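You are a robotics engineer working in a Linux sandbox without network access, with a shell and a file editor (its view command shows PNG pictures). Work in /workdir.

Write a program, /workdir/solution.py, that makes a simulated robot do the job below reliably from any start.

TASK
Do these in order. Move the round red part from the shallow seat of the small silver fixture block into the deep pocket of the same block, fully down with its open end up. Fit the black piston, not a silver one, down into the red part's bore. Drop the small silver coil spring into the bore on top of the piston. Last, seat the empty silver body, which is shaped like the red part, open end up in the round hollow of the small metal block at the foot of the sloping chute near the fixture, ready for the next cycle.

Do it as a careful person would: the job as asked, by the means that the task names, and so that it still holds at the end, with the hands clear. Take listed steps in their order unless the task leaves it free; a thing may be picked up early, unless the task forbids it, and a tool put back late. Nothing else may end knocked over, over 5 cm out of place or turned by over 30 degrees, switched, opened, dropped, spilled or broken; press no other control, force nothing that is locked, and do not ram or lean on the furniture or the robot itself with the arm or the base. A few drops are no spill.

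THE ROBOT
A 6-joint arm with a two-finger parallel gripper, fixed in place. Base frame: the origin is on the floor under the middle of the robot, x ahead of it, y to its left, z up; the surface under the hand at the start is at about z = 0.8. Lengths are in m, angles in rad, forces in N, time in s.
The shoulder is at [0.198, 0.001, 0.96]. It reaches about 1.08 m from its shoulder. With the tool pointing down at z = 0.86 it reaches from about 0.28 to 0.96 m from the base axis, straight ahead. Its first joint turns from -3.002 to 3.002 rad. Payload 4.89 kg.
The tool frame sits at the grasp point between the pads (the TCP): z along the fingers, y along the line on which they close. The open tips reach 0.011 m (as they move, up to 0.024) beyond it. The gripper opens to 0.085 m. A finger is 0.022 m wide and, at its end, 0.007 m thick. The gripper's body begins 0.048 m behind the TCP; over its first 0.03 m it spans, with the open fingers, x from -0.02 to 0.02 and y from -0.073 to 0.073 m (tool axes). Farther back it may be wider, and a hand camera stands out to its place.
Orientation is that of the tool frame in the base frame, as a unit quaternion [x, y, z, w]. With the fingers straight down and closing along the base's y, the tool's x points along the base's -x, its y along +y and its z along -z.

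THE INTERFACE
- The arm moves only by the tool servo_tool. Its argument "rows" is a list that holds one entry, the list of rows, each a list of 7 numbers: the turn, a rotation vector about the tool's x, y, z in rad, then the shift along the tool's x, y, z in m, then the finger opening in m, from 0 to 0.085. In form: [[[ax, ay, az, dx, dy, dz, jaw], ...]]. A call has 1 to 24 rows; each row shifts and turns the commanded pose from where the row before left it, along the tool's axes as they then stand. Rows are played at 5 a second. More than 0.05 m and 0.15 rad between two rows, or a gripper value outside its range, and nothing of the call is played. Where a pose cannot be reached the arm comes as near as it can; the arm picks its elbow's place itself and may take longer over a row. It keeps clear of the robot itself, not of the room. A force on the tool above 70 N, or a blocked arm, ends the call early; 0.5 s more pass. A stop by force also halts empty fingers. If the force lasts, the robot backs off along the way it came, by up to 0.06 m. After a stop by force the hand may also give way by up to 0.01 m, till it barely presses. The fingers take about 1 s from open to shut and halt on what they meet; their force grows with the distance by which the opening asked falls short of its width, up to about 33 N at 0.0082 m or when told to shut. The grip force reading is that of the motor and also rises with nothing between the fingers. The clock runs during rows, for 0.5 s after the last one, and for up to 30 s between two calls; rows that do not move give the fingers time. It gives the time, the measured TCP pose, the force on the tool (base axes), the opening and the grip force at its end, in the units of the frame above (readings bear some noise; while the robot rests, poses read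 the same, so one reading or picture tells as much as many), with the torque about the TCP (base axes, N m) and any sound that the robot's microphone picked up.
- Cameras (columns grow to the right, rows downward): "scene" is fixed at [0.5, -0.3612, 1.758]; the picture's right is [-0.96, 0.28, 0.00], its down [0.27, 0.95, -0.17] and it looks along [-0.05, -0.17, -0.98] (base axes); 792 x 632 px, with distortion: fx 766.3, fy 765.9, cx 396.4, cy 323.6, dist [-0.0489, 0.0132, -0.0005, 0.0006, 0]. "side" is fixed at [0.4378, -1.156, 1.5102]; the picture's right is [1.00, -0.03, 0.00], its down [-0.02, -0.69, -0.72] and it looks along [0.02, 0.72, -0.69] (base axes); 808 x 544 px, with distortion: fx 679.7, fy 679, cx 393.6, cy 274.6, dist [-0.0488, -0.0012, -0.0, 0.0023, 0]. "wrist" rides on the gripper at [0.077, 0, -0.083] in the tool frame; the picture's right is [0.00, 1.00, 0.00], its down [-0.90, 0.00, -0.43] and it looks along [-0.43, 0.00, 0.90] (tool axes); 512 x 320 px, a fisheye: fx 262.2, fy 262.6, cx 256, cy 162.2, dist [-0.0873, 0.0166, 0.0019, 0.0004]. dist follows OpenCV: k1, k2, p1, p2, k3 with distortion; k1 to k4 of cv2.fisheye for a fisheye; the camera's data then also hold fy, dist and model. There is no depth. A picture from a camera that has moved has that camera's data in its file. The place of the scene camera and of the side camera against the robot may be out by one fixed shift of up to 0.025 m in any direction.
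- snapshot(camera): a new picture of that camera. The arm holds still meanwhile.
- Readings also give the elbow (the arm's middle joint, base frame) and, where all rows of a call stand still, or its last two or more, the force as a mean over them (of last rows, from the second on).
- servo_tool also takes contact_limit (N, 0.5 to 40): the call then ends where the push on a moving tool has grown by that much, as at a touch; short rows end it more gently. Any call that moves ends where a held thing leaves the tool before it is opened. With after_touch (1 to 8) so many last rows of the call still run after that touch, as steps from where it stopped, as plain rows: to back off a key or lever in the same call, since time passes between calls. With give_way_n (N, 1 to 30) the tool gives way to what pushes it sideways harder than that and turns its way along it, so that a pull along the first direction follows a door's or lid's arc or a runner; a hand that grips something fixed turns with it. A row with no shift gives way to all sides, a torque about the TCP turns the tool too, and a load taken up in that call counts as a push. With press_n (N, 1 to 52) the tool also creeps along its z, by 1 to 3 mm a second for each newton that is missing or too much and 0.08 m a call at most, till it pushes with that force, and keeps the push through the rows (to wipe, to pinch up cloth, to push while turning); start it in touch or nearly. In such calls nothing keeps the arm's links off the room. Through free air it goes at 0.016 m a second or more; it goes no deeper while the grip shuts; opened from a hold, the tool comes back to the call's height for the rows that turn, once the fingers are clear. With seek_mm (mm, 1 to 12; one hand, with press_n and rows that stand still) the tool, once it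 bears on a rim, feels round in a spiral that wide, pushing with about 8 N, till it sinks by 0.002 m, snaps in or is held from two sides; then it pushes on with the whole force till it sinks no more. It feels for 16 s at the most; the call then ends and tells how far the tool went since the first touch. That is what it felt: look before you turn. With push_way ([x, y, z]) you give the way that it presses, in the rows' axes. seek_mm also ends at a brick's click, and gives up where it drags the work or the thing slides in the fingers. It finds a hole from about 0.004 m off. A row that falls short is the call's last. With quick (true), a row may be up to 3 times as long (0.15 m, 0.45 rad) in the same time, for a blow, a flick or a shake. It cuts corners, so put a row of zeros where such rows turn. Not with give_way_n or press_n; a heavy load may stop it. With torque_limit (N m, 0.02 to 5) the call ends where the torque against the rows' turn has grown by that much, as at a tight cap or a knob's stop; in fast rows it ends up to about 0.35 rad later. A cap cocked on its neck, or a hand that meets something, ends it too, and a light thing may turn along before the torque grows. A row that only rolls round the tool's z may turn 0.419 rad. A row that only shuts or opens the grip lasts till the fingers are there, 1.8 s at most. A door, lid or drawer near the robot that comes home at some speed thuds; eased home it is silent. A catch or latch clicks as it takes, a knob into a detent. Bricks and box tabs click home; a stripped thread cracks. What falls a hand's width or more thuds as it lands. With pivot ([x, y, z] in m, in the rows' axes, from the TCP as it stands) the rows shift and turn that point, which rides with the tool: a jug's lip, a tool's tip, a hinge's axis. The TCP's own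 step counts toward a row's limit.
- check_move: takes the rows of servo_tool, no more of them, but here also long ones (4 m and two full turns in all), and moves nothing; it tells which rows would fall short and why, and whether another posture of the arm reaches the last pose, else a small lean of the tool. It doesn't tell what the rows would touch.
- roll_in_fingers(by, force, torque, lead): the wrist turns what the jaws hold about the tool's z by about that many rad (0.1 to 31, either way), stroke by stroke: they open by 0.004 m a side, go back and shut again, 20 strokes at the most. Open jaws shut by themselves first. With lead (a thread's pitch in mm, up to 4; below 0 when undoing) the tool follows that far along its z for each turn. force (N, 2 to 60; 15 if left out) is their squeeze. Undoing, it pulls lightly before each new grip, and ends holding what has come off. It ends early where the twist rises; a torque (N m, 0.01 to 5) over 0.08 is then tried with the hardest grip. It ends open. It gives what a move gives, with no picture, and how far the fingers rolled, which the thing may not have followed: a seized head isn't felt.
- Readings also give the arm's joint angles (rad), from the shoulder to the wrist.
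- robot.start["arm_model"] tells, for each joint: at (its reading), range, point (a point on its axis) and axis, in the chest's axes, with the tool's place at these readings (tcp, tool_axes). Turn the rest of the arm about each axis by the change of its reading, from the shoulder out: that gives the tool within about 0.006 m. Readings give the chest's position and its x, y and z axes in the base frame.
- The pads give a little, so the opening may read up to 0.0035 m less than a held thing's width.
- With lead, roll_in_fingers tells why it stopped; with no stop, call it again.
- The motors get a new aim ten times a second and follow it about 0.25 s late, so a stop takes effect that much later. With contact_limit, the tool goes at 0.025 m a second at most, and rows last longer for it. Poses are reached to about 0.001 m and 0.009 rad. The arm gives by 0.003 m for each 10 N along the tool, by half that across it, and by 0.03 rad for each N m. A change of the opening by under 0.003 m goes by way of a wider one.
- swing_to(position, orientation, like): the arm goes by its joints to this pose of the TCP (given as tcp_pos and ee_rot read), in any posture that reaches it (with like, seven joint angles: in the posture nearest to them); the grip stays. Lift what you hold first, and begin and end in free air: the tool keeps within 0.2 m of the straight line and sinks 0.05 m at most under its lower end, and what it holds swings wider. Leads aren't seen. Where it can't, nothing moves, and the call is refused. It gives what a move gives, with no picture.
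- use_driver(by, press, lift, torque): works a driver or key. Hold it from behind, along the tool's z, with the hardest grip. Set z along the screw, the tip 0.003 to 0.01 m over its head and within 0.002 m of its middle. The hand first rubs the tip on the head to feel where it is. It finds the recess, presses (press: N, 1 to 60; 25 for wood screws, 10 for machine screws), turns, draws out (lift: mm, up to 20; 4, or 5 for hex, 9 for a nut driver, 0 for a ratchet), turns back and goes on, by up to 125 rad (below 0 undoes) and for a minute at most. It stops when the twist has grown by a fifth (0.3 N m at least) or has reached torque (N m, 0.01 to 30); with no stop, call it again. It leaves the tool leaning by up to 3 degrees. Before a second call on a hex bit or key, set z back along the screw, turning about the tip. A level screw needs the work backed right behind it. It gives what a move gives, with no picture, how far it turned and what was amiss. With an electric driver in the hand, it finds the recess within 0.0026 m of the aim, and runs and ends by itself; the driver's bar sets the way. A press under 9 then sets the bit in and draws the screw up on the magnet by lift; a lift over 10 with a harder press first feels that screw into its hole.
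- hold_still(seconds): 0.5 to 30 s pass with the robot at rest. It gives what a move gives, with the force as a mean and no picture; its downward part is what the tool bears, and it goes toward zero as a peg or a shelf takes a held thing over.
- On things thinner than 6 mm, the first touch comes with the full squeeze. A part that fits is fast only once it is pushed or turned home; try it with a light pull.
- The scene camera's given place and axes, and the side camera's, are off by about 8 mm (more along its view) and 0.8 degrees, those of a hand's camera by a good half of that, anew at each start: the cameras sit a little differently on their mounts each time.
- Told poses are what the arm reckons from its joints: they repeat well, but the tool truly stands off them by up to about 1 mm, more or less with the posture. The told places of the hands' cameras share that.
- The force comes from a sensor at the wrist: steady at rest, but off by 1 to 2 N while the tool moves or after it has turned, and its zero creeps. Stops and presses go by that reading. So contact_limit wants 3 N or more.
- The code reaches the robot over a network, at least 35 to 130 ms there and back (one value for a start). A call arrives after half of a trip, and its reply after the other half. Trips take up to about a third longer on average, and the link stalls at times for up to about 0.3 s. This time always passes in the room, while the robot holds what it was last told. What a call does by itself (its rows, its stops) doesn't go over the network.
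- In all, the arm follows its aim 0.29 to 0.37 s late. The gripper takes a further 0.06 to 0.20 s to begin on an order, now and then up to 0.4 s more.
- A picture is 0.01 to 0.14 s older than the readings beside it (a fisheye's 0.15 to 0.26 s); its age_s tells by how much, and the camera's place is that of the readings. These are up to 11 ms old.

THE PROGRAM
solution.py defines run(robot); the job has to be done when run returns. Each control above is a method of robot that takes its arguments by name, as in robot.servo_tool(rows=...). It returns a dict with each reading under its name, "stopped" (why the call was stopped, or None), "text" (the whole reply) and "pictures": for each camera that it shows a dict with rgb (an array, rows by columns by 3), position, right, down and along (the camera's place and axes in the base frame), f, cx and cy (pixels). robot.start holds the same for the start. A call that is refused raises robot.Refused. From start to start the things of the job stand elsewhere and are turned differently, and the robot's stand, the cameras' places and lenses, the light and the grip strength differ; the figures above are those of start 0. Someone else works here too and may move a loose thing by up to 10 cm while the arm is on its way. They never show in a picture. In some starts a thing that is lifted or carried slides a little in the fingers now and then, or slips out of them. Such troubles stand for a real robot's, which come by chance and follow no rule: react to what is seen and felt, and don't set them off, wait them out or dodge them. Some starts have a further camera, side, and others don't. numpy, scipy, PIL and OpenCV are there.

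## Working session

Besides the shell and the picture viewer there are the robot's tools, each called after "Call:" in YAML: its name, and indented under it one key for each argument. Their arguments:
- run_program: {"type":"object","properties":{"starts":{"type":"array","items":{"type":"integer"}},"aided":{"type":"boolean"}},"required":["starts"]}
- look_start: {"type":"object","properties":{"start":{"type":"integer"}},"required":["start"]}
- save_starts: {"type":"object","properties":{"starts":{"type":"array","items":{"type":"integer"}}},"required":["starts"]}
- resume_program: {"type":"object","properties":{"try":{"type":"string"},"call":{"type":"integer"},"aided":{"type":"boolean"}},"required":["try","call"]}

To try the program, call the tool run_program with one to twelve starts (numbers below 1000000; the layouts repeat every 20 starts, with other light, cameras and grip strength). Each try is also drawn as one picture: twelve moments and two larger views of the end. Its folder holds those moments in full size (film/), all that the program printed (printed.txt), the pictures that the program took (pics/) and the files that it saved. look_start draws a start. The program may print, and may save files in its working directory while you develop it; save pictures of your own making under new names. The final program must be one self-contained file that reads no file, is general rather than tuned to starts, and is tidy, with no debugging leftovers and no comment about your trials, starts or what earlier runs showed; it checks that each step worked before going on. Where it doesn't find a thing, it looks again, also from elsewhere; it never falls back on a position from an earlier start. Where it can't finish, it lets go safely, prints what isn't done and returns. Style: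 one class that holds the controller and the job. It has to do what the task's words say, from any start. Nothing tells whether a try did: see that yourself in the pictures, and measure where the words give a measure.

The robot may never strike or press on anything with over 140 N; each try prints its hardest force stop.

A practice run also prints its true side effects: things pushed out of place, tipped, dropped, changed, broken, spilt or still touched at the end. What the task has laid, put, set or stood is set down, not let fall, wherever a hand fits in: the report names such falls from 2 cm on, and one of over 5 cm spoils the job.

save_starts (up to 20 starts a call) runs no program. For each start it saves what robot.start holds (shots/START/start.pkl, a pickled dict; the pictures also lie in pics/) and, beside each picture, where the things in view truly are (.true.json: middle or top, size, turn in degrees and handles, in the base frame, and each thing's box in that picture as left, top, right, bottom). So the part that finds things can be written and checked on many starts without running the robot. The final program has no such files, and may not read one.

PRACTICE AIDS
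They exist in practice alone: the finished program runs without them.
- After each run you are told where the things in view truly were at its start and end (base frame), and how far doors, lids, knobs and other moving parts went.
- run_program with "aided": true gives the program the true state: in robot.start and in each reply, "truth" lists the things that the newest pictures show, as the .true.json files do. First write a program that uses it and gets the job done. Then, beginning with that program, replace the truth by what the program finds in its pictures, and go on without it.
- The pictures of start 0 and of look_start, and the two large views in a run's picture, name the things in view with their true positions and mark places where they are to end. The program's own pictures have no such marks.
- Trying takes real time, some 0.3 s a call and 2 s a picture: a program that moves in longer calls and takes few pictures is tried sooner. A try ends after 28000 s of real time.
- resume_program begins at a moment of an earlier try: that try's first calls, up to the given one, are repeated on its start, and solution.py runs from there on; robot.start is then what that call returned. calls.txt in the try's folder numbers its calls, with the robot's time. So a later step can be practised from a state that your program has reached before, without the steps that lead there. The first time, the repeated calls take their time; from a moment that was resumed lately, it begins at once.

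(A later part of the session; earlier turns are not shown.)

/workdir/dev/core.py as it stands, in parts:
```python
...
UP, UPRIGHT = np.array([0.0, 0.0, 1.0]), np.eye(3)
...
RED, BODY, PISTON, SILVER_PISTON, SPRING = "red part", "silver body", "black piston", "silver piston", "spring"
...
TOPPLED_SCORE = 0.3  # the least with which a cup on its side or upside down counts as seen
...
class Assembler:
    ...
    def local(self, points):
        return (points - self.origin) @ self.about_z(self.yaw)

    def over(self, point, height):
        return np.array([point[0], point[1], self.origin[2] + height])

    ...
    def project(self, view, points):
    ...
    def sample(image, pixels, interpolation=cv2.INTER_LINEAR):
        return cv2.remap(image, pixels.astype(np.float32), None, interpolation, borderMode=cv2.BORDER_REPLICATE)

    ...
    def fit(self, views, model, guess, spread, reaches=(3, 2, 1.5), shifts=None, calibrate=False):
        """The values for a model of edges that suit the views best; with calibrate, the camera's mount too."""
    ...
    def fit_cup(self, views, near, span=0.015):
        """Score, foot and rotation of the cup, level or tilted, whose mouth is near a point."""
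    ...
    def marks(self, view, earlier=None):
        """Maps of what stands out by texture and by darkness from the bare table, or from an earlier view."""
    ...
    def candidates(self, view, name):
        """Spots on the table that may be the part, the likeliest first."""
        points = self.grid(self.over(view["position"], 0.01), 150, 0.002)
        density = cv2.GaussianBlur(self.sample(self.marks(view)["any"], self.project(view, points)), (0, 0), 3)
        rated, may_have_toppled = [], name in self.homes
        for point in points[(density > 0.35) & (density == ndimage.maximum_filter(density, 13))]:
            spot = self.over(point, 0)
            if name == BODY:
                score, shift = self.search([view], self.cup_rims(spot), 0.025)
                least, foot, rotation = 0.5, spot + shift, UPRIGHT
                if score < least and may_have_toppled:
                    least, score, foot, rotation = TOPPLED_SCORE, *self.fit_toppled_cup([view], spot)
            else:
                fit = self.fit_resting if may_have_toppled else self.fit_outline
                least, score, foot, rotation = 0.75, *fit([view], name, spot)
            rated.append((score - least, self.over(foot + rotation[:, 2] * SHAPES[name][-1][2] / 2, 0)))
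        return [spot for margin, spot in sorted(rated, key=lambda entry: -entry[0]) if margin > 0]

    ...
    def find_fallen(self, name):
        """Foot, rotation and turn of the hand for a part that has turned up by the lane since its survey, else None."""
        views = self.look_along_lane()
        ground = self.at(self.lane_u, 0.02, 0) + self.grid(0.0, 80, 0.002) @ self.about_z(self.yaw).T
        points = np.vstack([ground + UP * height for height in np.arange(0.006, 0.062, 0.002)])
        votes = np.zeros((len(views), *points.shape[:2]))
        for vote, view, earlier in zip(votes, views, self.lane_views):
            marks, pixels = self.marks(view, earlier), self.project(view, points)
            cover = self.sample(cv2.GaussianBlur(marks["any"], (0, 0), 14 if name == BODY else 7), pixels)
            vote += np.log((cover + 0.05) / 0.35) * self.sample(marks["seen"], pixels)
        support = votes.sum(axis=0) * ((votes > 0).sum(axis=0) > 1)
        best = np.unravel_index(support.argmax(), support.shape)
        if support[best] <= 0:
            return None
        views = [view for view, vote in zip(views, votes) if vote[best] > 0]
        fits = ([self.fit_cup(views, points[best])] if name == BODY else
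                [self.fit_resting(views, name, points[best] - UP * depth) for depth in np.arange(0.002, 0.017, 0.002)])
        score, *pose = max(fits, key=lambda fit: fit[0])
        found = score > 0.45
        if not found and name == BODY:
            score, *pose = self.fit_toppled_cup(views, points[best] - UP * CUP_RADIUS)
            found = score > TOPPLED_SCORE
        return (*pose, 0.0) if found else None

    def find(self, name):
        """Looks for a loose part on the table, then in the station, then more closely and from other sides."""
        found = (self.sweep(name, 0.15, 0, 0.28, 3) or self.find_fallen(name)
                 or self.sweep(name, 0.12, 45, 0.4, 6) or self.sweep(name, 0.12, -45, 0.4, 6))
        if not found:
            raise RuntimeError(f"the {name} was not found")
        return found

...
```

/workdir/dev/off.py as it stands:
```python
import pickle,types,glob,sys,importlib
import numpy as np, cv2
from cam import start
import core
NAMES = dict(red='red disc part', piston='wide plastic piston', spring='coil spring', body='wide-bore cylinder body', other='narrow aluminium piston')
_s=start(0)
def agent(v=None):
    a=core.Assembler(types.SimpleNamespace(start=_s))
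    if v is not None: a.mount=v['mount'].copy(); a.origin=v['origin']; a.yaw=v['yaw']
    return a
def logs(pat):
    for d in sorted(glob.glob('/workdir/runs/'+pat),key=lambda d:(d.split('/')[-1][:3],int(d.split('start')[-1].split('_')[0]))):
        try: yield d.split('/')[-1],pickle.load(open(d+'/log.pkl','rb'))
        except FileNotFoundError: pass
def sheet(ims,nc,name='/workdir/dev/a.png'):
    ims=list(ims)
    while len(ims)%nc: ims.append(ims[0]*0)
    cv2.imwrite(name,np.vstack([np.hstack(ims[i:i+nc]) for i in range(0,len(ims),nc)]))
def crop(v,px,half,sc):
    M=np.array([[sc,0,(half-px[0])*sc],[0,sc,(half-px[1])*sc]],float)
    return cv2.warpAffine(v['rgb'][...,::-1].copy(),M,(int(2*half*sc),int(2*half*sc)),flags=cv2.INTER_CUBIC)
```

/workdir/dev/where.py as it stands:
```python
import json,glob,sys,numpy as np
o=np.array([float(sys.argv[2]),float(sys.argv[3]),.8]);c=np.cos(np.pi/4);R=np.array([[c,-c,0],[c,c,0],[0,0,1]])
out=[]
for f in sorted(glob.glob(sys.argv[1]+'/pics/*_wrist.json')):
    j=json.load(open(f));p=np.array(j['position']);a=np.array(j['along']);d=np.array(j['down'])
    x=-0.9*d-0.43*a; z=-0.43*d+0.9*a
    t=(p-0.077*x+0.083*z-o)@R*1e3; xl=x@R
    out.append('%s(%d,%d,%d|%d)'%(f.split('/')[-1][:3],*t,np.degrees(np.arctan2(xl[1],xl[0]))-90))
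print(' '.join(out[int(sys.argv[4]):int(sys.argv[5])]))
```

```bash
cd /workdir/dev; cp core.py core_v7.py; cat > t26.py <<'P'
import off,core,numpy as np,itertools,cv2
np.set_printoptions(precision=0,suppress=True)
for d,L in off.logs('015_start4'):
    G=[(k,list(g)) for k,g in itertools.groupby(L,key=lambda v:v['tag'])]
    k,g=[x for x in G if 'find_fallen:silver' in x[0]][0]; E=[x for kk,x in G if kk=='ready_body'][0][:3]
    a=off.agent(g[0]); a.lane_u=.171; a.lane_views=E; a.look_along_lane=lambda:g
    c=np.array(g[-1]['truth'][off.NAMES['body']]['centre'])
    for v,e in zip(g,E):
        v.pop('marks',None); m=a.marks(v,e); print('%.2f'%a.sample(cv2.GaussianBlur(m['any'],(0,0),14),a.project(v,c)[None,None])[0,0],end=' ')
    f=a.fit_toppled_cup
    def h(V,spot):
        r=f(V,spot); print(len(V),a.local(spot)*1e3,'%.2f'%r[0],a.local(r[1]+r[2][:,2]*.0125)*1e3,r[2][:,2]*100); return r
    a.fit_toppled_cup=h; a.find_fallen(core.BODY)
    for z in (.013,.017,.021,.025,.029,.033): h(g,a.over(c,z))
P
python t26.py
```

```text
0.71 0.72 0.26 2 [149. 116.   8.] 0.30 [146. 120.  28.] [-94. -34.   0.]
3 [154. 116.  13.] 0.28 [151. 121.  33.] [-64. -77.   0.]
3 [154. 116.  17.] 0.26 [156. 117.  37.] [-77.  64.   0.]
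3 [154. 116.  21.] 0.39 [154. 118.  41.] [-77.  64.   0.]
3 [154. 116.  25.] 0.32 [155. 118.  45.] [-77.  64.   0.]
3 [154. 116.  29.] 0.27 [160. 117.  49.] [-64.  77.   0.]
3 [154. 116.  33.] 0.27 [182. 119.  53.] [-77.  64.   0.]
```

```bash
cd /workdir && python - <<'P'
s=open('dev/core.py').read()
i=s.index("        fits = ([self.fit_cup(views, points[best])]"); j=s.index("\n    def find(self, name):")
s=s[:i]+'''        if name == BODY:
            score, *pose = self.fit_cup(views, points[best])
            if score > 0.45:
                return (*pose, 0.0)
            fit_on, least, depths = partial(self.fit_toppled_cup, views), TOPPLED_SCORE, np.arange(0.006, 0.03, 0.004)
        else:
            fit_on, least, depths = partial(self.fit_resting, views, name), 0.45, np.arange(0.002, 0.017, 0.002)
        score, *pose = max((fit_on(points[best] - UP * depth) for depth in depths), key=lambda fit: fit[0])
        return (*pose, 0.0) if score > least else None
'''+s[j:]
open('dev/core.py','w').write(s)
P
awk 'length>120' dev/core.py; (cd dev; python t26.py | head -3); cp dev/core.py dev/core_v8.py; cp dev/core.py solution.py; python -c "import solution"
```

```text
0.71 0.72 0.26 2 [149. 116.  22.] 0.39 [154. 118.  42.] [-77.  64.   0.]
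2 [149. 116.  18.] 0.33 [155. 119.  38.] [-77.  64.   0.]
2 [149. 116.  14.] 0.32 [148. 120.  34.] [-77.  64.   0.]
```

Call:
run_program:
  starts: [300,301,302,303,304,305,306,307,308,309]

```text
start 300: the program ran to its end; ended at 364 s after 217 calls; force stops 0; side effects: none; picture: runs/027_start300/film.png
truly, at the start (base frame, m): red disc part middle [0.57, -0.647, 0.839], turned -135.0 degrees; deep fixture pocket top [0.604, -0.614, 0.814], turned -135.0 degrees; wide plastic piston middle [0.567, -0.269, 0.809], turned 54.0 degrees; bore of the red disc part top [0.57, -0.647, 0.829], turned -135.0 degrees; coil spring middle [0.221, -0.678, 0.806], turned -124.0 degrees; wide-bore cylinder body middle [0.198, -0.738, 0.812], turned -34.0 degrees; pick-up nest top [0.703, -0.538, 0.83], turned 9.0 degrees; narrow aluminium piston middle [0.458, -0.351, 0.809], turned -135.0 degrees
truly, at the end (base frame, m): red disc part middle [0.603, -0.614, 0.826], turned -135.0 degrees; deep fixture pocket top [0.604, -0.614, 0.814], turned -135.0 degrees; wide plastic piston middle [0.603, -0.614, 0.825], turned 75.0 degrees; bore of the red disc part top [0.603, -0.614, 0.816], turned -135.0 degrees; coil spring middle [0.603, -0.614, 0.825], turned -124.0 degrees; wide-bore cylinder body middle [0.704, -0.538, 0.842], turned 20.0 degrees; pick-up nest top [0.703, -0.538, 0.83], turned 9.0 degrees; narrow aluminium piston middle [0.458, -0.351, 0.809], turned -135.0 degrees; upper coils middle [0.603, -0.614, 0.833], slid to 0.0 (shut 0.0, open 0.008); clamp knob middle [0.842, -0.495, 0.818], turned to 0.0 degrees (shut 0.0, open 180.0)
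truly, parts that move: upper coils slides from 0 (shut) to 8 (open) mm: 0 at the start, 0 to 0.1 on the way, 0 at the end; spring feeder slide slides from 0 (shut) to 66 (open) mm: 0 at the start, 0 to 0 on the way, 0 at the end; clamp knob turns from 0 (shut) to 180 (open) degrees: 0 at the start, 0 to 0 on the way, 0 at the end; slotted stop bar slides from 0 (shut) to 40 (open) mm: 0 at the start, 0 to 0 on the way, 0 at the end; height probe slides from 0 (shut) to 64 (open) mm: 0 at the start, 0 to 0 on the way, 0 at the end; cap pusher slides from 0 (shut) to 83 (open) mm: 0 at the start, 0 to 0 on the way, 0 at the end; press ram slides from 0 (shut) to 40 (open) mm: 0 at the start, 0 to 0 on the way, 0 at the end; press lever turns from 0 (shut) to 100 (open) degrees: -0 at the start, -0 to -0 on the way, -0 at the end

start 301: the program ran to its end; ended at 832 s after 437 calls; force stops 0; side effects: body silver on the floor; picture: runs/027_start301/film.png
truly, at the start (base frame, m): red disc part middle [0.57, -0.718, 0.839], turned -135.0 degrees; deep fixture pocket top [0.604, -0.685, 0.814], turned -135.0 degrees; wide plastic piston middle [0.38, -0.5, 0.809], turned 25.0 degrees; bore of the red disc part top [0.57, -0.718, 0.829], turned -135.0 degrees; coil spring middle [0.341, -0.619, 0.806], turned -32.0 degrees; wide-bore cylinder body middle [0.213, -0.503, 0.812], turned -35.0 degrees; pick-up nest top [0.703, -0.609, 0.83], turned 9.0 degrees; narrow aluminium piston middle [0.47, -0.329, 0.809], turned -135.0 degrees
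truly, at the end (base frame, m): red disc part middle [0.603, -0.685, 0.826], turned -135.0 degrees; deep fixture pocket top [0.604, -0.685, 0.814], turned -135.0 degrees; wide plastic piston middle [0.602, -0.684, 0.825], turned 30.0 degrees; bore of the red disc part top [0.603, -0.685, 0.816], turned -135.0 degrees; wide-bore cylinder body middle [0.259, 0.014, 0.02], turned 14.0 degrees; pick-up nest top [0.703, -0.609, 0.83], turned 9.0 degrees; spring feeder slide middle [0.457, -0.844, 0.826], slid to 0.0 (shut 0.0, open 0.066)
truly, parts that move: upper coils slides from 0 (shut) to 8 (open) mm: 0 at the start, 0 to 0.1 on the way, 0 at the end; spring feeder slide slides from 0 (shut) to 66 (open) mm: 0 at the start, 0 to 0 on the way, 0 at the end; clamp knob turns from 0 (shut) to 180 (open) degrees: 0 at the start, 0 to 0 on the way, 0 at the end; slotted stop bar slides from 0 (shut) to 40 (open) mm: 0 at the start, 0 to 0 on the way, 0 at the end; height probe slides from 0 (shut) to 64 (open) mm: 0 at the start, 0 to 0 on the way, 0 at the end; press ram slides from 0 (shut) to 40 (open) mm: 0 at the start, 0 to 0 on the way, 0 at the end; cap pusher slides from 0 (shut) to 83 (open) mm: 0 at the start, 0 to 0 on the way, 0 at the end
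Stopped: the silver body was not found
Not done: silver body into the block at the chute

start 302: the program ran to its end; ended at 383 s after 234 calls; force stops 0; side effects: none; picture: runs/027_start302/film.png
truly, at the start (base frame, m): red disc part middle [0.534, -0.683, 0.839], turned -135.0 degrees; deep fixture pocket top [0.568, -0.649, 0.814], turned -135.0 degrees; wide plastic piston middle [0.521, -0.367, 0.809], turned 71.0 degrees; bore of the red disc part top [0.534, -0.683, 0.829], turned -135.0 degrees; coil spring middle [0.351, -0.3, 0.806], turned 158.0 degrees; wide-bore cylinder body middle [0.113, -0.618, 0.812], turned -60.0 degrees; pick-up nest top [0.667, -0.574, 0.83], turned 9.0 degrees; upper coils middle [0.351, -0.3, 0.814], slid to 0.0 (shut 0.0, open 0.008); narrow aluminium piston middle [0.413, -0.396, 0.809], turned -135.0 degrees
truly, at the end (base frame, m): red disc part middle [0.568, -0.649, 0.826], turned -135.0 degrees; deep fixture pocket top [0.568, -0.649, 0.814], turned -135.0 degrees; wide plastic piston middle [0.568, -0.648, 0.825], turned 55.0 degrees; bore of the red disc part top [0.568, -0.649, 0.816], turned -135.0 degrees; coil spring middle [0.566, -0.647, 0.825], turned 158.0 degrees; wide-bore cylinder body middle [0.669, -0.574, 0.842], turned -7.0 degrees; pick-up nest top [0.667, -0.574, 0.83], turned 9.0 degrees; narrow aluminium piston middle [0.413, -0.396, 0.809], turned -135.0 degrees; upper coils middle [0.566, -0.647, 0.833], slid to 0.0 (shut 0.0, open 0.008); clamp knob middle [0.806, -0.53, 0.818], turned to 0.0 degrees (shut 0.0, open 180.0)
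truly, parts that move: upper coils slides from 0 (shut) to 8 (open) mm: 0 at the start, 0 to 0 on the way, 0 at the end; spring feeder slide slides from 0 (shut) to 66 (open) mm: 0 at the start, 0 to 0 on the way, 0 at the end; clamp knob turns from 0 (shut) to 180 (open) degrees: 0 at the start, 0 to 0 on the way, 0 at the end; slotted stop bar slides from 0 (shut) to 40 (open) mm: 0 at the start, 0 to 0 on the way, 0 at the end; height probe slides from 0 (shut) to 64 (open) mm: 0 at the start, 0 to 0 on the way, 0 at the end; cap pusher slides from 0 (shut) to 83 (open) mm: 0 at the start, 0 to 0 on the way, 0 at the end; press ram slides from 0 (shut) to 40 (open) mm: 0 at the start, 0 to 0 on the way, 0 at the end

start 303: the program ran to its end; ended at 473 s after 297 calls; force stops 0; side effects: none; picture: runs/027_start303/film.png
truly, at the start (base frame, m): red disc part middle [0.499, -0.718, 0.839], turned -135.0 degrees; deep fixture pocket top [0.533, -0.685, 0.814], turned -135.0 degrees; wide plastic piston middle [0.082, -0.662, 0.809], turned -28.0 degrees; bore of the red disc part top [0.499, -0.718, 0.829], turned -135.0 degrees; coil spring middle [0.269, -0.467, 0.806], turned 135.0 degrees; wide-bore cylinder body middle [0.086, -0.762, 0.812], turned -148.0 degrees; pick-up nest top [0.632, -0.609, 0.83], turned 9.0 degrees; upper coils middle [0.269, -0.467, 0.814], slid to 0.0 (shut 0.0, open 0.008)
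truly, at the end (base frame, m): red disc part middle [0.533, -0.684, 0.826], turned -135.0 degrees; deep fixture pocket top [0.533, -0.685, 0.814], turned -135.0 degrees; wide plastic piston middle [0.533, -0.684, 0.825], turned -31.0 degrees; bore of the red disc part top [0.533, -0.684, 0.816], turned -135.0 degrees; coil spring middle [0.534, -0.684, 0.825], turned 135.0 degrees; wide-bore cylinder body middle [0.632, -0.609, 0.842], turned -91.0 degrees; pick-up nest top [0.632, -0.609, 0.83], turned 9.0 degrees; narrow aluminium piston middle [0.327, -0.481, 0.809], turned -135.0 degrees; upper coils middle [0.534, -0.684, 0.833], slid to 0.0 (shut 0.0, open 0.008); clamp knob middle [0.771, -0.566, 0.818], turned to 0.0 degrees (shut 0.0, open 180.0)
truly, parts that move: upper coils slides from 0 (shut) to 8 (open) mm: 0 at the start, 0 to 0.1 on the way, 0 at the end; spring feeder slide slides from 0 (shut) to 66 (open) mm: 0 at the start, 0 to 0 on the way, 0 at the end; clamp knob turns from 0 (shut) to 180 (open) degrees: 0 at the start, 0 to 0 on the way, 0 at the end; slotted stop bar slides from 0 (shut) to 40 (open) mm: 0 at the start, 0 to 0 on the way, 0 at the end; height probe slides from 0 (shut) to 64 (open) mm: 0 at the start, 0 to 0 on the way, 0 at the end; cap pusher slides from 0 (shut) to 83 (open) mm: 0 at the start, 0 to 0 on the way, 0 at the end; press ram slides from 0 (shut) to 40 (open) mm: 0 at the start, 0 to 0 on the way, 0 at the end

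start 304: the program ran to its end; ended at 414 s after 247 calls; force stops 0; side effects: none; picture: runs/027_start304/film.png
truly, at the start (base frame, m): red disc part middle [0.534, -0.753, 0.839], turned -135.0 degrees; deep fixture pocket top [0.568, -0.72, 0.814], turned -135.0 degrees; wide plastic piston middle [0.081, -0.665, 0.809], turned 58.0 degrees; bore of the red disc part top [0.534, -0.753, 0.829], turned -135.0 degrees; coil spring middle [0.241, -0.543, 0.806], turned 48.0 degrees; wide-bore cylinder body middle [0.165, -0.735, 0.812], turned -21.0 degrees; pick-up nest top [0.667, -0.644, 0.83], turned 9.0 degrees; narrow aluminium piston middle [0.34, -0.54, 0.809], turned -135.0 degrees; upper coils middle [0.241, -0.543, 0.814], slid to 0.0 (shut 0.0, open 0.008)
truly, at the end (base frame, m): red disc part middle [0.568, -0.72, 0.826], turned -136.0 degrees; deep fixture pocket top [0.568, -0.72, 0.814], turned -135.0 degrees; wide plastic piston middle [0.568, -0.72, 0.825], turned 67.0 degrees; bore of the red disc part top [0.568, -0.72, 0.816], turned -136.0 degrees; coil spring middle [0.567, -0.722, 0.825], turned 50.0 degrees; wide-bore cylinder body middle [0.668, -0.645, 0.842], turned 29.0 degrees; pick-up nest top [0.667, -0.644, 0.83], turned 9.0 degrees; narrow aluminium piston middle [0.34, -0.54, 0.809], turned -135.0 degrees; upper coils middle [0.567, -0.722, 0.833], slid to 0.0 (shut 0.0, open 0.008); clamp knob middle [0.806, -0.601, 0.818], turned to 0.0 degrees (shut 0.0, open 180.0)
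truly, parts that move: upper coils slides from 0 (shut) to 8 (open) mm: 0 at the start, 0 to 0 on the way, 0 at the end; spring feeder slide slides from 0 (shut) to 66 (open) mm: 0 at the start, 0 to 0 on the way, 0 at the end; clamp knob turns from 0 (shut) to 180 (open) degrees: 0 at the start, 0 to 0 on the way, 0 at the end; slotted stop bar slides from 0 (shut) to 40 (open) mm: 0 at the start, 0 to 0 on the way, 0 at the end; height probe slides from 0 (shut) to 64 (open) mm: 0 at the start, 0 to 0 on the way, 0 at the end; cap pusher slides from 0 (shut) to 83 (open) mm: 0 at the start, 0 to 0 on the way, 0 at the end; press ram slides from 0 (shut) to 40 (open) mm: 0 at the start, 0 to 0 on the way, 0 at the end; press lever turns from 0 (shut) to 100 (open) degrees: -0 at the start, -0 to -0 on the way, -0 at the end

start 305: the program ran to its end; ended at 373 s after 239 calls; force stops 0; side effects: none; picture: runs/027_start305/film.png
truly, at the start (base frame, m): red disc part middle [0.499, -0.718, 0.839], turned -135.0 degrees; deep fixture pocket top [0.533, -0.685, 0.814], turned -135.0 degrees; wide plastic piston middle [0.411, -0.33, 0.809], turned 32.0 degrees; bore of the red disc part top [0.499, -0.718, 0.829], turned -135.0 degrees; coil spring middle [0.462, -0.46, 0.806], turned -74.0 degrees; wide-bore cylinder body middle [0.255, -0.63, 0.812], turned 108.0 degrees; pick-up nest top [0.632, -0.609, 0.83], turned 9.0 degrees; narrow aluminium piston middle [0.492, -0.317, 0.809], turned -135.0 degrees; upper coils middle [0.462, -0.46, 0.814], slid to 0.0 (shut 0.0, open 0.008)
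truly, at the end (base frame, m): red disc part middle [0.533, -0.684, 0.826], turned -135.0 degrees; deep fixture pocket top [0.533, -0.685, 0.814], turned -135.0 degrees; wide plastic piston middle [0.533, -0.685, 0.825], turned 24.0 degrees; bore of the red disc part top [0.533, -0.684, 0.816], turned -135.0 degrees; coil spring middle [0.534, -0.685, 0.825], turned -80.0 degrees; wide-bore cylinder body middle [0.634, -0.609, 0.842], turned -161.0 degrees; pick-up nest top [0.632, -0.609, 0.83], turned 9.0 degrees; narrow aluminium piston middle [0.492, -0.317, 0.809], turned -135.0 degrees; upper coils middle [0.534, -0.685, 0.833], slid to 0.0 (shut 0.0, open 0.008); clamp knob middle [0.771, -0.566, 0.818], turned to 0.0 degrees (shut 0.0, open 180.0)
truly, parts that move: upper coils slides from 0 (shut) to 8 (open) mm: 0 at the start, 0 to 0 on the way, 0 at the end; spring feeder slide slides from 0 (shut) to 66 (open) mm: 0 at the start, 0 to 0 on the way, 0 at the end; clamp knob turns from 0 (shut) to 180 (open) degrees: 0 at the start, 0 to 0 on the way, 0 at the end; slotted stop bar slides from 0 (shut) to 40 (open) mm: 0 at the start, 0 to 0 on the way, 0 at the end; height probe slides from 0 (shut) to 64 (open) mm: 0 at the start, 0 to 0 on the way, 0 at the end; cap pusher slides from 0 (shut) to 83 (open) mm: 0 at the start, 0 to 0 on the way, 0 at the end; press ram slides from 0 (shut) to 40 (open) mm: 0 at the start, 0 to 0 on the way, 0 at the end

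start 306: the program ran to its end; ended at 544 s after 336 calls; force stops 0; side effects: none; picture: runs/027_start306/film.png
truly, at the start (base frame, m): red disc part middle [0.499, -0.718, 0.839], turned -135.0 degrees; deep fixture pocket top [0.533, -0.685, 0.814], turned -135.0 degrees; wide plastic piston middle [0.368, -0.472, 0.809], turned -134.0 degrees; bore of the red disc part top [0.499, -0.718, 0.829], turned -135.0 degrees; coil spring middle [0.277, -0.661, 0.806], turned -130.0 degrees; wide-bore cylinder body middle [0.087, -0.777, 0.812], turned -10.0 degrees; pick-up nest top [0.632, -0.609, 0.83], turned 9.0 degrees; upper coils middle [0.277, -0.661, 0.814], slid to 0.0 (shut 0.0, open 0.008); narrow aluminium piston middle [0.382, -0.427, 0.809], turned -135.0 degrees
truly, at the end (base frame, m): red disc part middle [0.533, -0.684, 0.826], turned -144.0 degrees; deep fixture pocket top [0.533, -0.685, 0.814], turned -135.0 degrees; wide plastic piston middle [0.533, -0.684, 0.825], turned 29.0 degrees; bore of the red disc part top [0.533, -0.684, 0.816], turned -144.0 degrees; coil spring middle [0.533, -0.684, 0.825], turned -126.0 degrees; wide-bore cylinder body middle [0.633, -0.609, 0.842], turned 75.0 degrees; pick-up nest top [0.632, -0.609, 0.83], turned 9.0 degrees; narrow aluminium piston middle [0.382, -0.427, 0.809], turned -135.0 degrees; upper coils middle [0.533, -0.684, 0.833], slid to 0.0 (shut 0.0, open 0.008); clamp knob middle [0.771, -0.566, 0.818], turned to 0.0 degrees (shut 0.0, open 180.0)
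truly, parts that move: upper coils slides from 0 (shut) to 8 (open) mm: 0 at the start, 0 to 0.1 on the way, 0 at the end; spring feeder slide slides from 0 (shut) to 66 (open) mm: 0 at the start, 0 to 0 on the way, 0 at the end; clamp knob turns from 0 (shut) to 180 (open) degrees: 0 at the start, 0 to 0 on the way, 0 at the end; slotted stop bar slides from 0 (shut) to 40 (open) mm: 0 at the start, 0 to 0 on the way, 0 at the end; height probe slides from 0 (shut) to 64 (open) mm: 0 at the start, 0 to 0 on the way, 0 at the end; cap pusher slides from 0 (shut) to 83 (open) mm: 0 at the start, 0 to 0 on the way, 0 at the end; press ram slides from 0 (shut) to 40 (open) mm: 0 at the start, 0 to 0 on the way, 0 at the end

start 307: the program ran to its end; ended at 369 s after 236 calls; force stops 0; side effects: none; picture: runs/027_start307/film.png
truly, at the start (base frame, m): red disc part middle [0.534, -0.683, 0.839], turned -135.0 degrees; deep fixture pocket top [0.568, -0.649, 0.814], turned -135.0 degrees; wide plastic piston middle [0.455, -0.204, 0.809], turned 150.0 degrees; bore of the red disc part top [0.534, -0.683, 0.829], turned -135.0 degrees; coil spring middle [0.278, -0.575, 0.806], turned 101.0 degrees; wide-bore cylinder body middle [0.11, -0.687, 0.812], turned 120.0 degrees; pick-up nest top [0.667, -0.574, 0.83], turned 9.0 degrees; narrow aluminium piston middle [0.442, -0.3, 0.809], turned -135.0 degrees
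truly, at the end (base frame, m): red disc part middle [0.568, -0.649, 0.826], turned -135.0 degrees; deep fixture pocket top [0.568, -0.649, 0.814], turned -135.0 degrees; wide plastic piston middle [0.568, -0.649, 0.825], turned 146.0 degrees; bore of the red disc part top [0.568, -0.649, 0.816], turned -135.0 degrees; coil spring middle [0.567, -0.649, 0.825], turned 101.0 degrees; wide-bore cylinder body middle [0.669, -0.574, 0.842], turned 175.0 degrees; pick-up nest top [0.667, -0.574, 0.83], turned 9.0 degrees; narrow aluminium piston middle [0.442, -0.3, 0.809], turned -135.0 degrees; upper coils middle [0.567, -0.649, 0.833], slid to 0.0 (shut 0.0, open 0.008); clamp knob middle [0.806, -0.53, 0.818], turned to 0.0 degrees (shut 0.0, open 180.0)
truly, parts that move: upper coils slides from 0 (shut) to 8 (open) mm: 0 at the start, 0 to 0.1 on the way, 0 at the end; spring feeder slide slides from 0 (shut) to 66 (open) mm: 0 at the start, 0 to 0 on the way, 0 at the end; clamp knob turns from 0 (shut) to 180 (open) degrees: 0 at the start, 0 to 0 on the way, 0 at the end; slotted stop bar slides from 0 (shut) to 40 (open) mm: 0 at the start, 0 to 0 on the way, 0 at the end; height probe slides from 0 (shut) to 64 (open) mm: 0 at the start, 0 to 0 on the way, 0 at the end; cap pusher slides from 0 (shut) to 83 (open) mm: 0 at the start, 0 to 0 on the way, 0 at the end; press ram slides from 0 (shut) to 40 (open) mm: 0 at the start, 0 to 0 on the way, 0 at the end

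start 308: the program ran to its end; ended at 392 s after 233 calls; force stops 0; side effects: none; picture: runs/027_start308/film.png
truly, at the start (base frame, m): red disc part middle [0.499, -0.718, 0.839], turned -135.0 degrees; deep fixture pocket top [0.533, -0.685, 0.814], turned -135.0 degrees; wide plastic piston middle [0.202, -0.638, 0.809], turned -145.0 degrees; bore of the red disc part top [0.499, -0.718, 0.829], turned -135.0 degrees; coil spring middle [0.05, -0.59, 0.806], turned 178.0 degrees; wide-bore cylinder body middle [0.215, -0.721, 0.812], turned -76.0 degrees; pick-up nest top [0.632, -0.609, 0.83], turned 9.0 degrees; narrow aluminium piston middle [0.388, -0.421, 0.809], turned -135.0 degrees
truly, at the end (base frame, m): red disc part middle [0.533, -0.684, 0.826], turned -136.0 degrees; deep fixture pocket top [0.533, -0.685, 0.814], turned -135.0 degrees; wide plastic piston middle [0.533, -0.684, 0.825], turned -155.0 degrees; bore of the red disc part top [0.533, -0.684, 0.816], turned -136.0 degrees; coil spring middle [0.533, -0.685, 0.825], turned 176.0 degrees; wide-bore cylinder body middle [0.633, -0.609, 0.842], turned -21.0 degrees; pick-up nest top [0.632, -0.609, 0.83], turned 9.0 degrees; narrow aluminium piston middle [0.388, -0.421, 0.809], turned -135.0 degrees; upper coils middle [0.533, -0.685, 0.833], slid to 0.0 (shut 0.0, open 0.008); clamp knob middle [0.771, -0.566, 0.818], turned to 0.0 degrees (shut 0.0, open 180.0)
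truly, parts that move: upper coils slides from 0 (shut) to 8 (open) mm: 0 at the start, 0 to 0 on the way, 0 at the end; spring feeder slide slides from 0 (shut) to 66 (open) mm: 0 at the start, 0 to 0 on the way, 0 at the end; clamp knob turns from 0 (shut) to 180 (open) degrees: 0 at the start, 0 to 0 on the way, 0 at the end; slotted stop bar slides from 0 (shut) to 40 (open) mm: 0 at the start, 0 to 0 on the way, 0 at the end; height probe slides from 0 (shut) to 64 (open) mm: 0 at the start, 0 to 0 on the way, 0 at the end; cap pusher slides from 0 (shut) to 83 (open) mm: 0 at the start, 0 to 0 on the way, 0 at the end; press ram slides from 0 (shut) to 40 (open) mm: 0 at the start, 0 to 0 on the way, 0 at the end; press lever turns from 0 (shut) to 100 (open) degrees: -0 at the start, -0 to -0 on the way, -0 at the end

start 309: the program ran to its end; ended at 371 s after 231 calls; force stops 0; side effects: none; picture: runs/027_start309/film.png
truly, at the start (base frame, m): red disc part middle [0.57, -0.647, 0.839], turned -135.0 degrees; deep fixture pocket top [0.604, -0.614, 0.814], turned -135.0 degrees; wide plastic piston middle [0.322, -0.538, 0.809], turned 12.0 degrees; bore of the red disc part top [0.57, -0.647, 0.829], turned -135.0 degrees; coil spring middle [0.581, -0.303, 0.806], turned -98.0 degrees; wide-bore cylinder body middle [0.248, -0.407, 0.812], turned -40.0 degrees; pick-up nest top [0.703, -0.538, 0.83], turned 9.0 degrees; narrow aluminium piston middle [0.54, -0.328, 0.809], turned -135.0 degrees; upper coils middle [0.581, -0.303, 0.814], slid to 0.0 (shut 0.0, open 0.008)
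truly, at the end (base frame, m): red disc part middle [0.603, -0.614, 0.826], turned -135.0 degrees; deep fixture pocket top [0.604, -0.614, 0.814], turned -135.0 degrees; wide plastic piston middle [0.603, -0.614, 0.825], turned 16.0 degrees; bore of the red disc part top [0.603, -0.614, 0.816], turned -135.0 degrees; coil spring middle [0.603, -0.614, 0.825], turned -84.0 degrees; wide-bore cylinder body middle [0.704, -0.538, 0.842], turned 15.0 degrees; pick-up nest top [0.703, -0.538, 0.83], turned 9.0 degrees; narrow aluminium piston middle [0.54, -0.328, 0.809], turned -135.0 degrees; upper coils middle [0.603, -0.614, 0.833], slid to 0.0 (shut 0.0, open 0.008); clamp knob middle [0.842, -0.495, 0.818], turned to 0.0 degrees (shut 0.0, open 180.0)
truly, parts that move: upper coils slides from 0 (shut) to 8 (open) mm: 0 at the start, 0 to 0.1 on the way, 0 at the end; spring feeder slide slides from 0 (shut) to 66 (open) mm: 0 at the start, 0 to 0 on the way, 0 at the end; clamp knob turns from 0 (shut) to 180 (open) degrees: 0 at the start, 0 to 0 on the way, 0 at the end; slotted stop bar slides from 0 (shut) to 40 (open) mm: 0 at the start, 0 to 0 on the way, 0 at the end; height probe slides from 0 (shut) to 64 (open) mm: 0 at the start, 0 to 0 on the way, 0 at the end; cap pusher slides from 0 (shut) to 83 (open) mm: 0 at the start, 0 to 0 on the way, 0 at the end; press ram slides from 0 (shut) to 40 (open) mm: 0 at the start, 0 to 0 on the way, 0 at the end
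```

```bash
cd /workdir && python dev/where.py runs/027_start301 .57 -.718 52 76; grep -n hold_still runs/027_start30*/calls.txt | cut -d/ -f2- | tr '\n' ' '; n=$(grep -n hold_still runs/027_start301/calls.txt | tail -1 | cut -d: -f1); echo; sed -n "$((n-9)),$((n+4))p" runs/027_start301/calls.txt | tr '\n' ';'
```

```text
205(0,361,149|0) 208(-99,405,59|-45) 211(-99,405,59|44) 213(-99,405,59|0) 225(171,-15,108|53) 227(171,-15,109|-4) 229(171,-15,109|-64) 234(280,209,150|0) 237(-53,173,59|-44) 239(-53,173,59|44) 242(-53,174,60|0) 245(0,210,150|0) 248(-19,175,60|-44) 251(-20,175,60|44) 253(-20,175,60|0) 256(0,210,149|0) 258(0,360,149|0) 261(281,359,148|0) 263(279,209,150|0) 265(-279,212,150|0) 268(-37,173,59|-44) 271(-37,173,60|44) 273(-36,173,60|0) 276(-279,212,149|0)
027_start301/calls.txt:188:188 313.0 s hold_still 027_start303/calls.txt:83:83 129.1 s hold_still 027_start303/calls.txt:102:102 158.5 s hold_still 027_start305/calls.txt:197:197 301.1 s hold_still 027_start306/calls.txt:82:82 127.0 s hold_still 027_start306/calls.txt:297:297 475.1 s hold_still 
179 292.8 s snapshot;180 296.7 s servo_tool;181 297.9 s servo_tool;182 300.3 s servo_tool;183 302.3 s servo_tool;184 304.0 s servo_tool;185 307.8 s servo_tool;186 309.0 s servo_tool;187 311.3 s servo_tool;188 313.0 s hold_still;189 314.6 s servo_tool;190 314.7 s snapshot;191 317.3 s servo_tool;192 317.5 s snapshot;
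```

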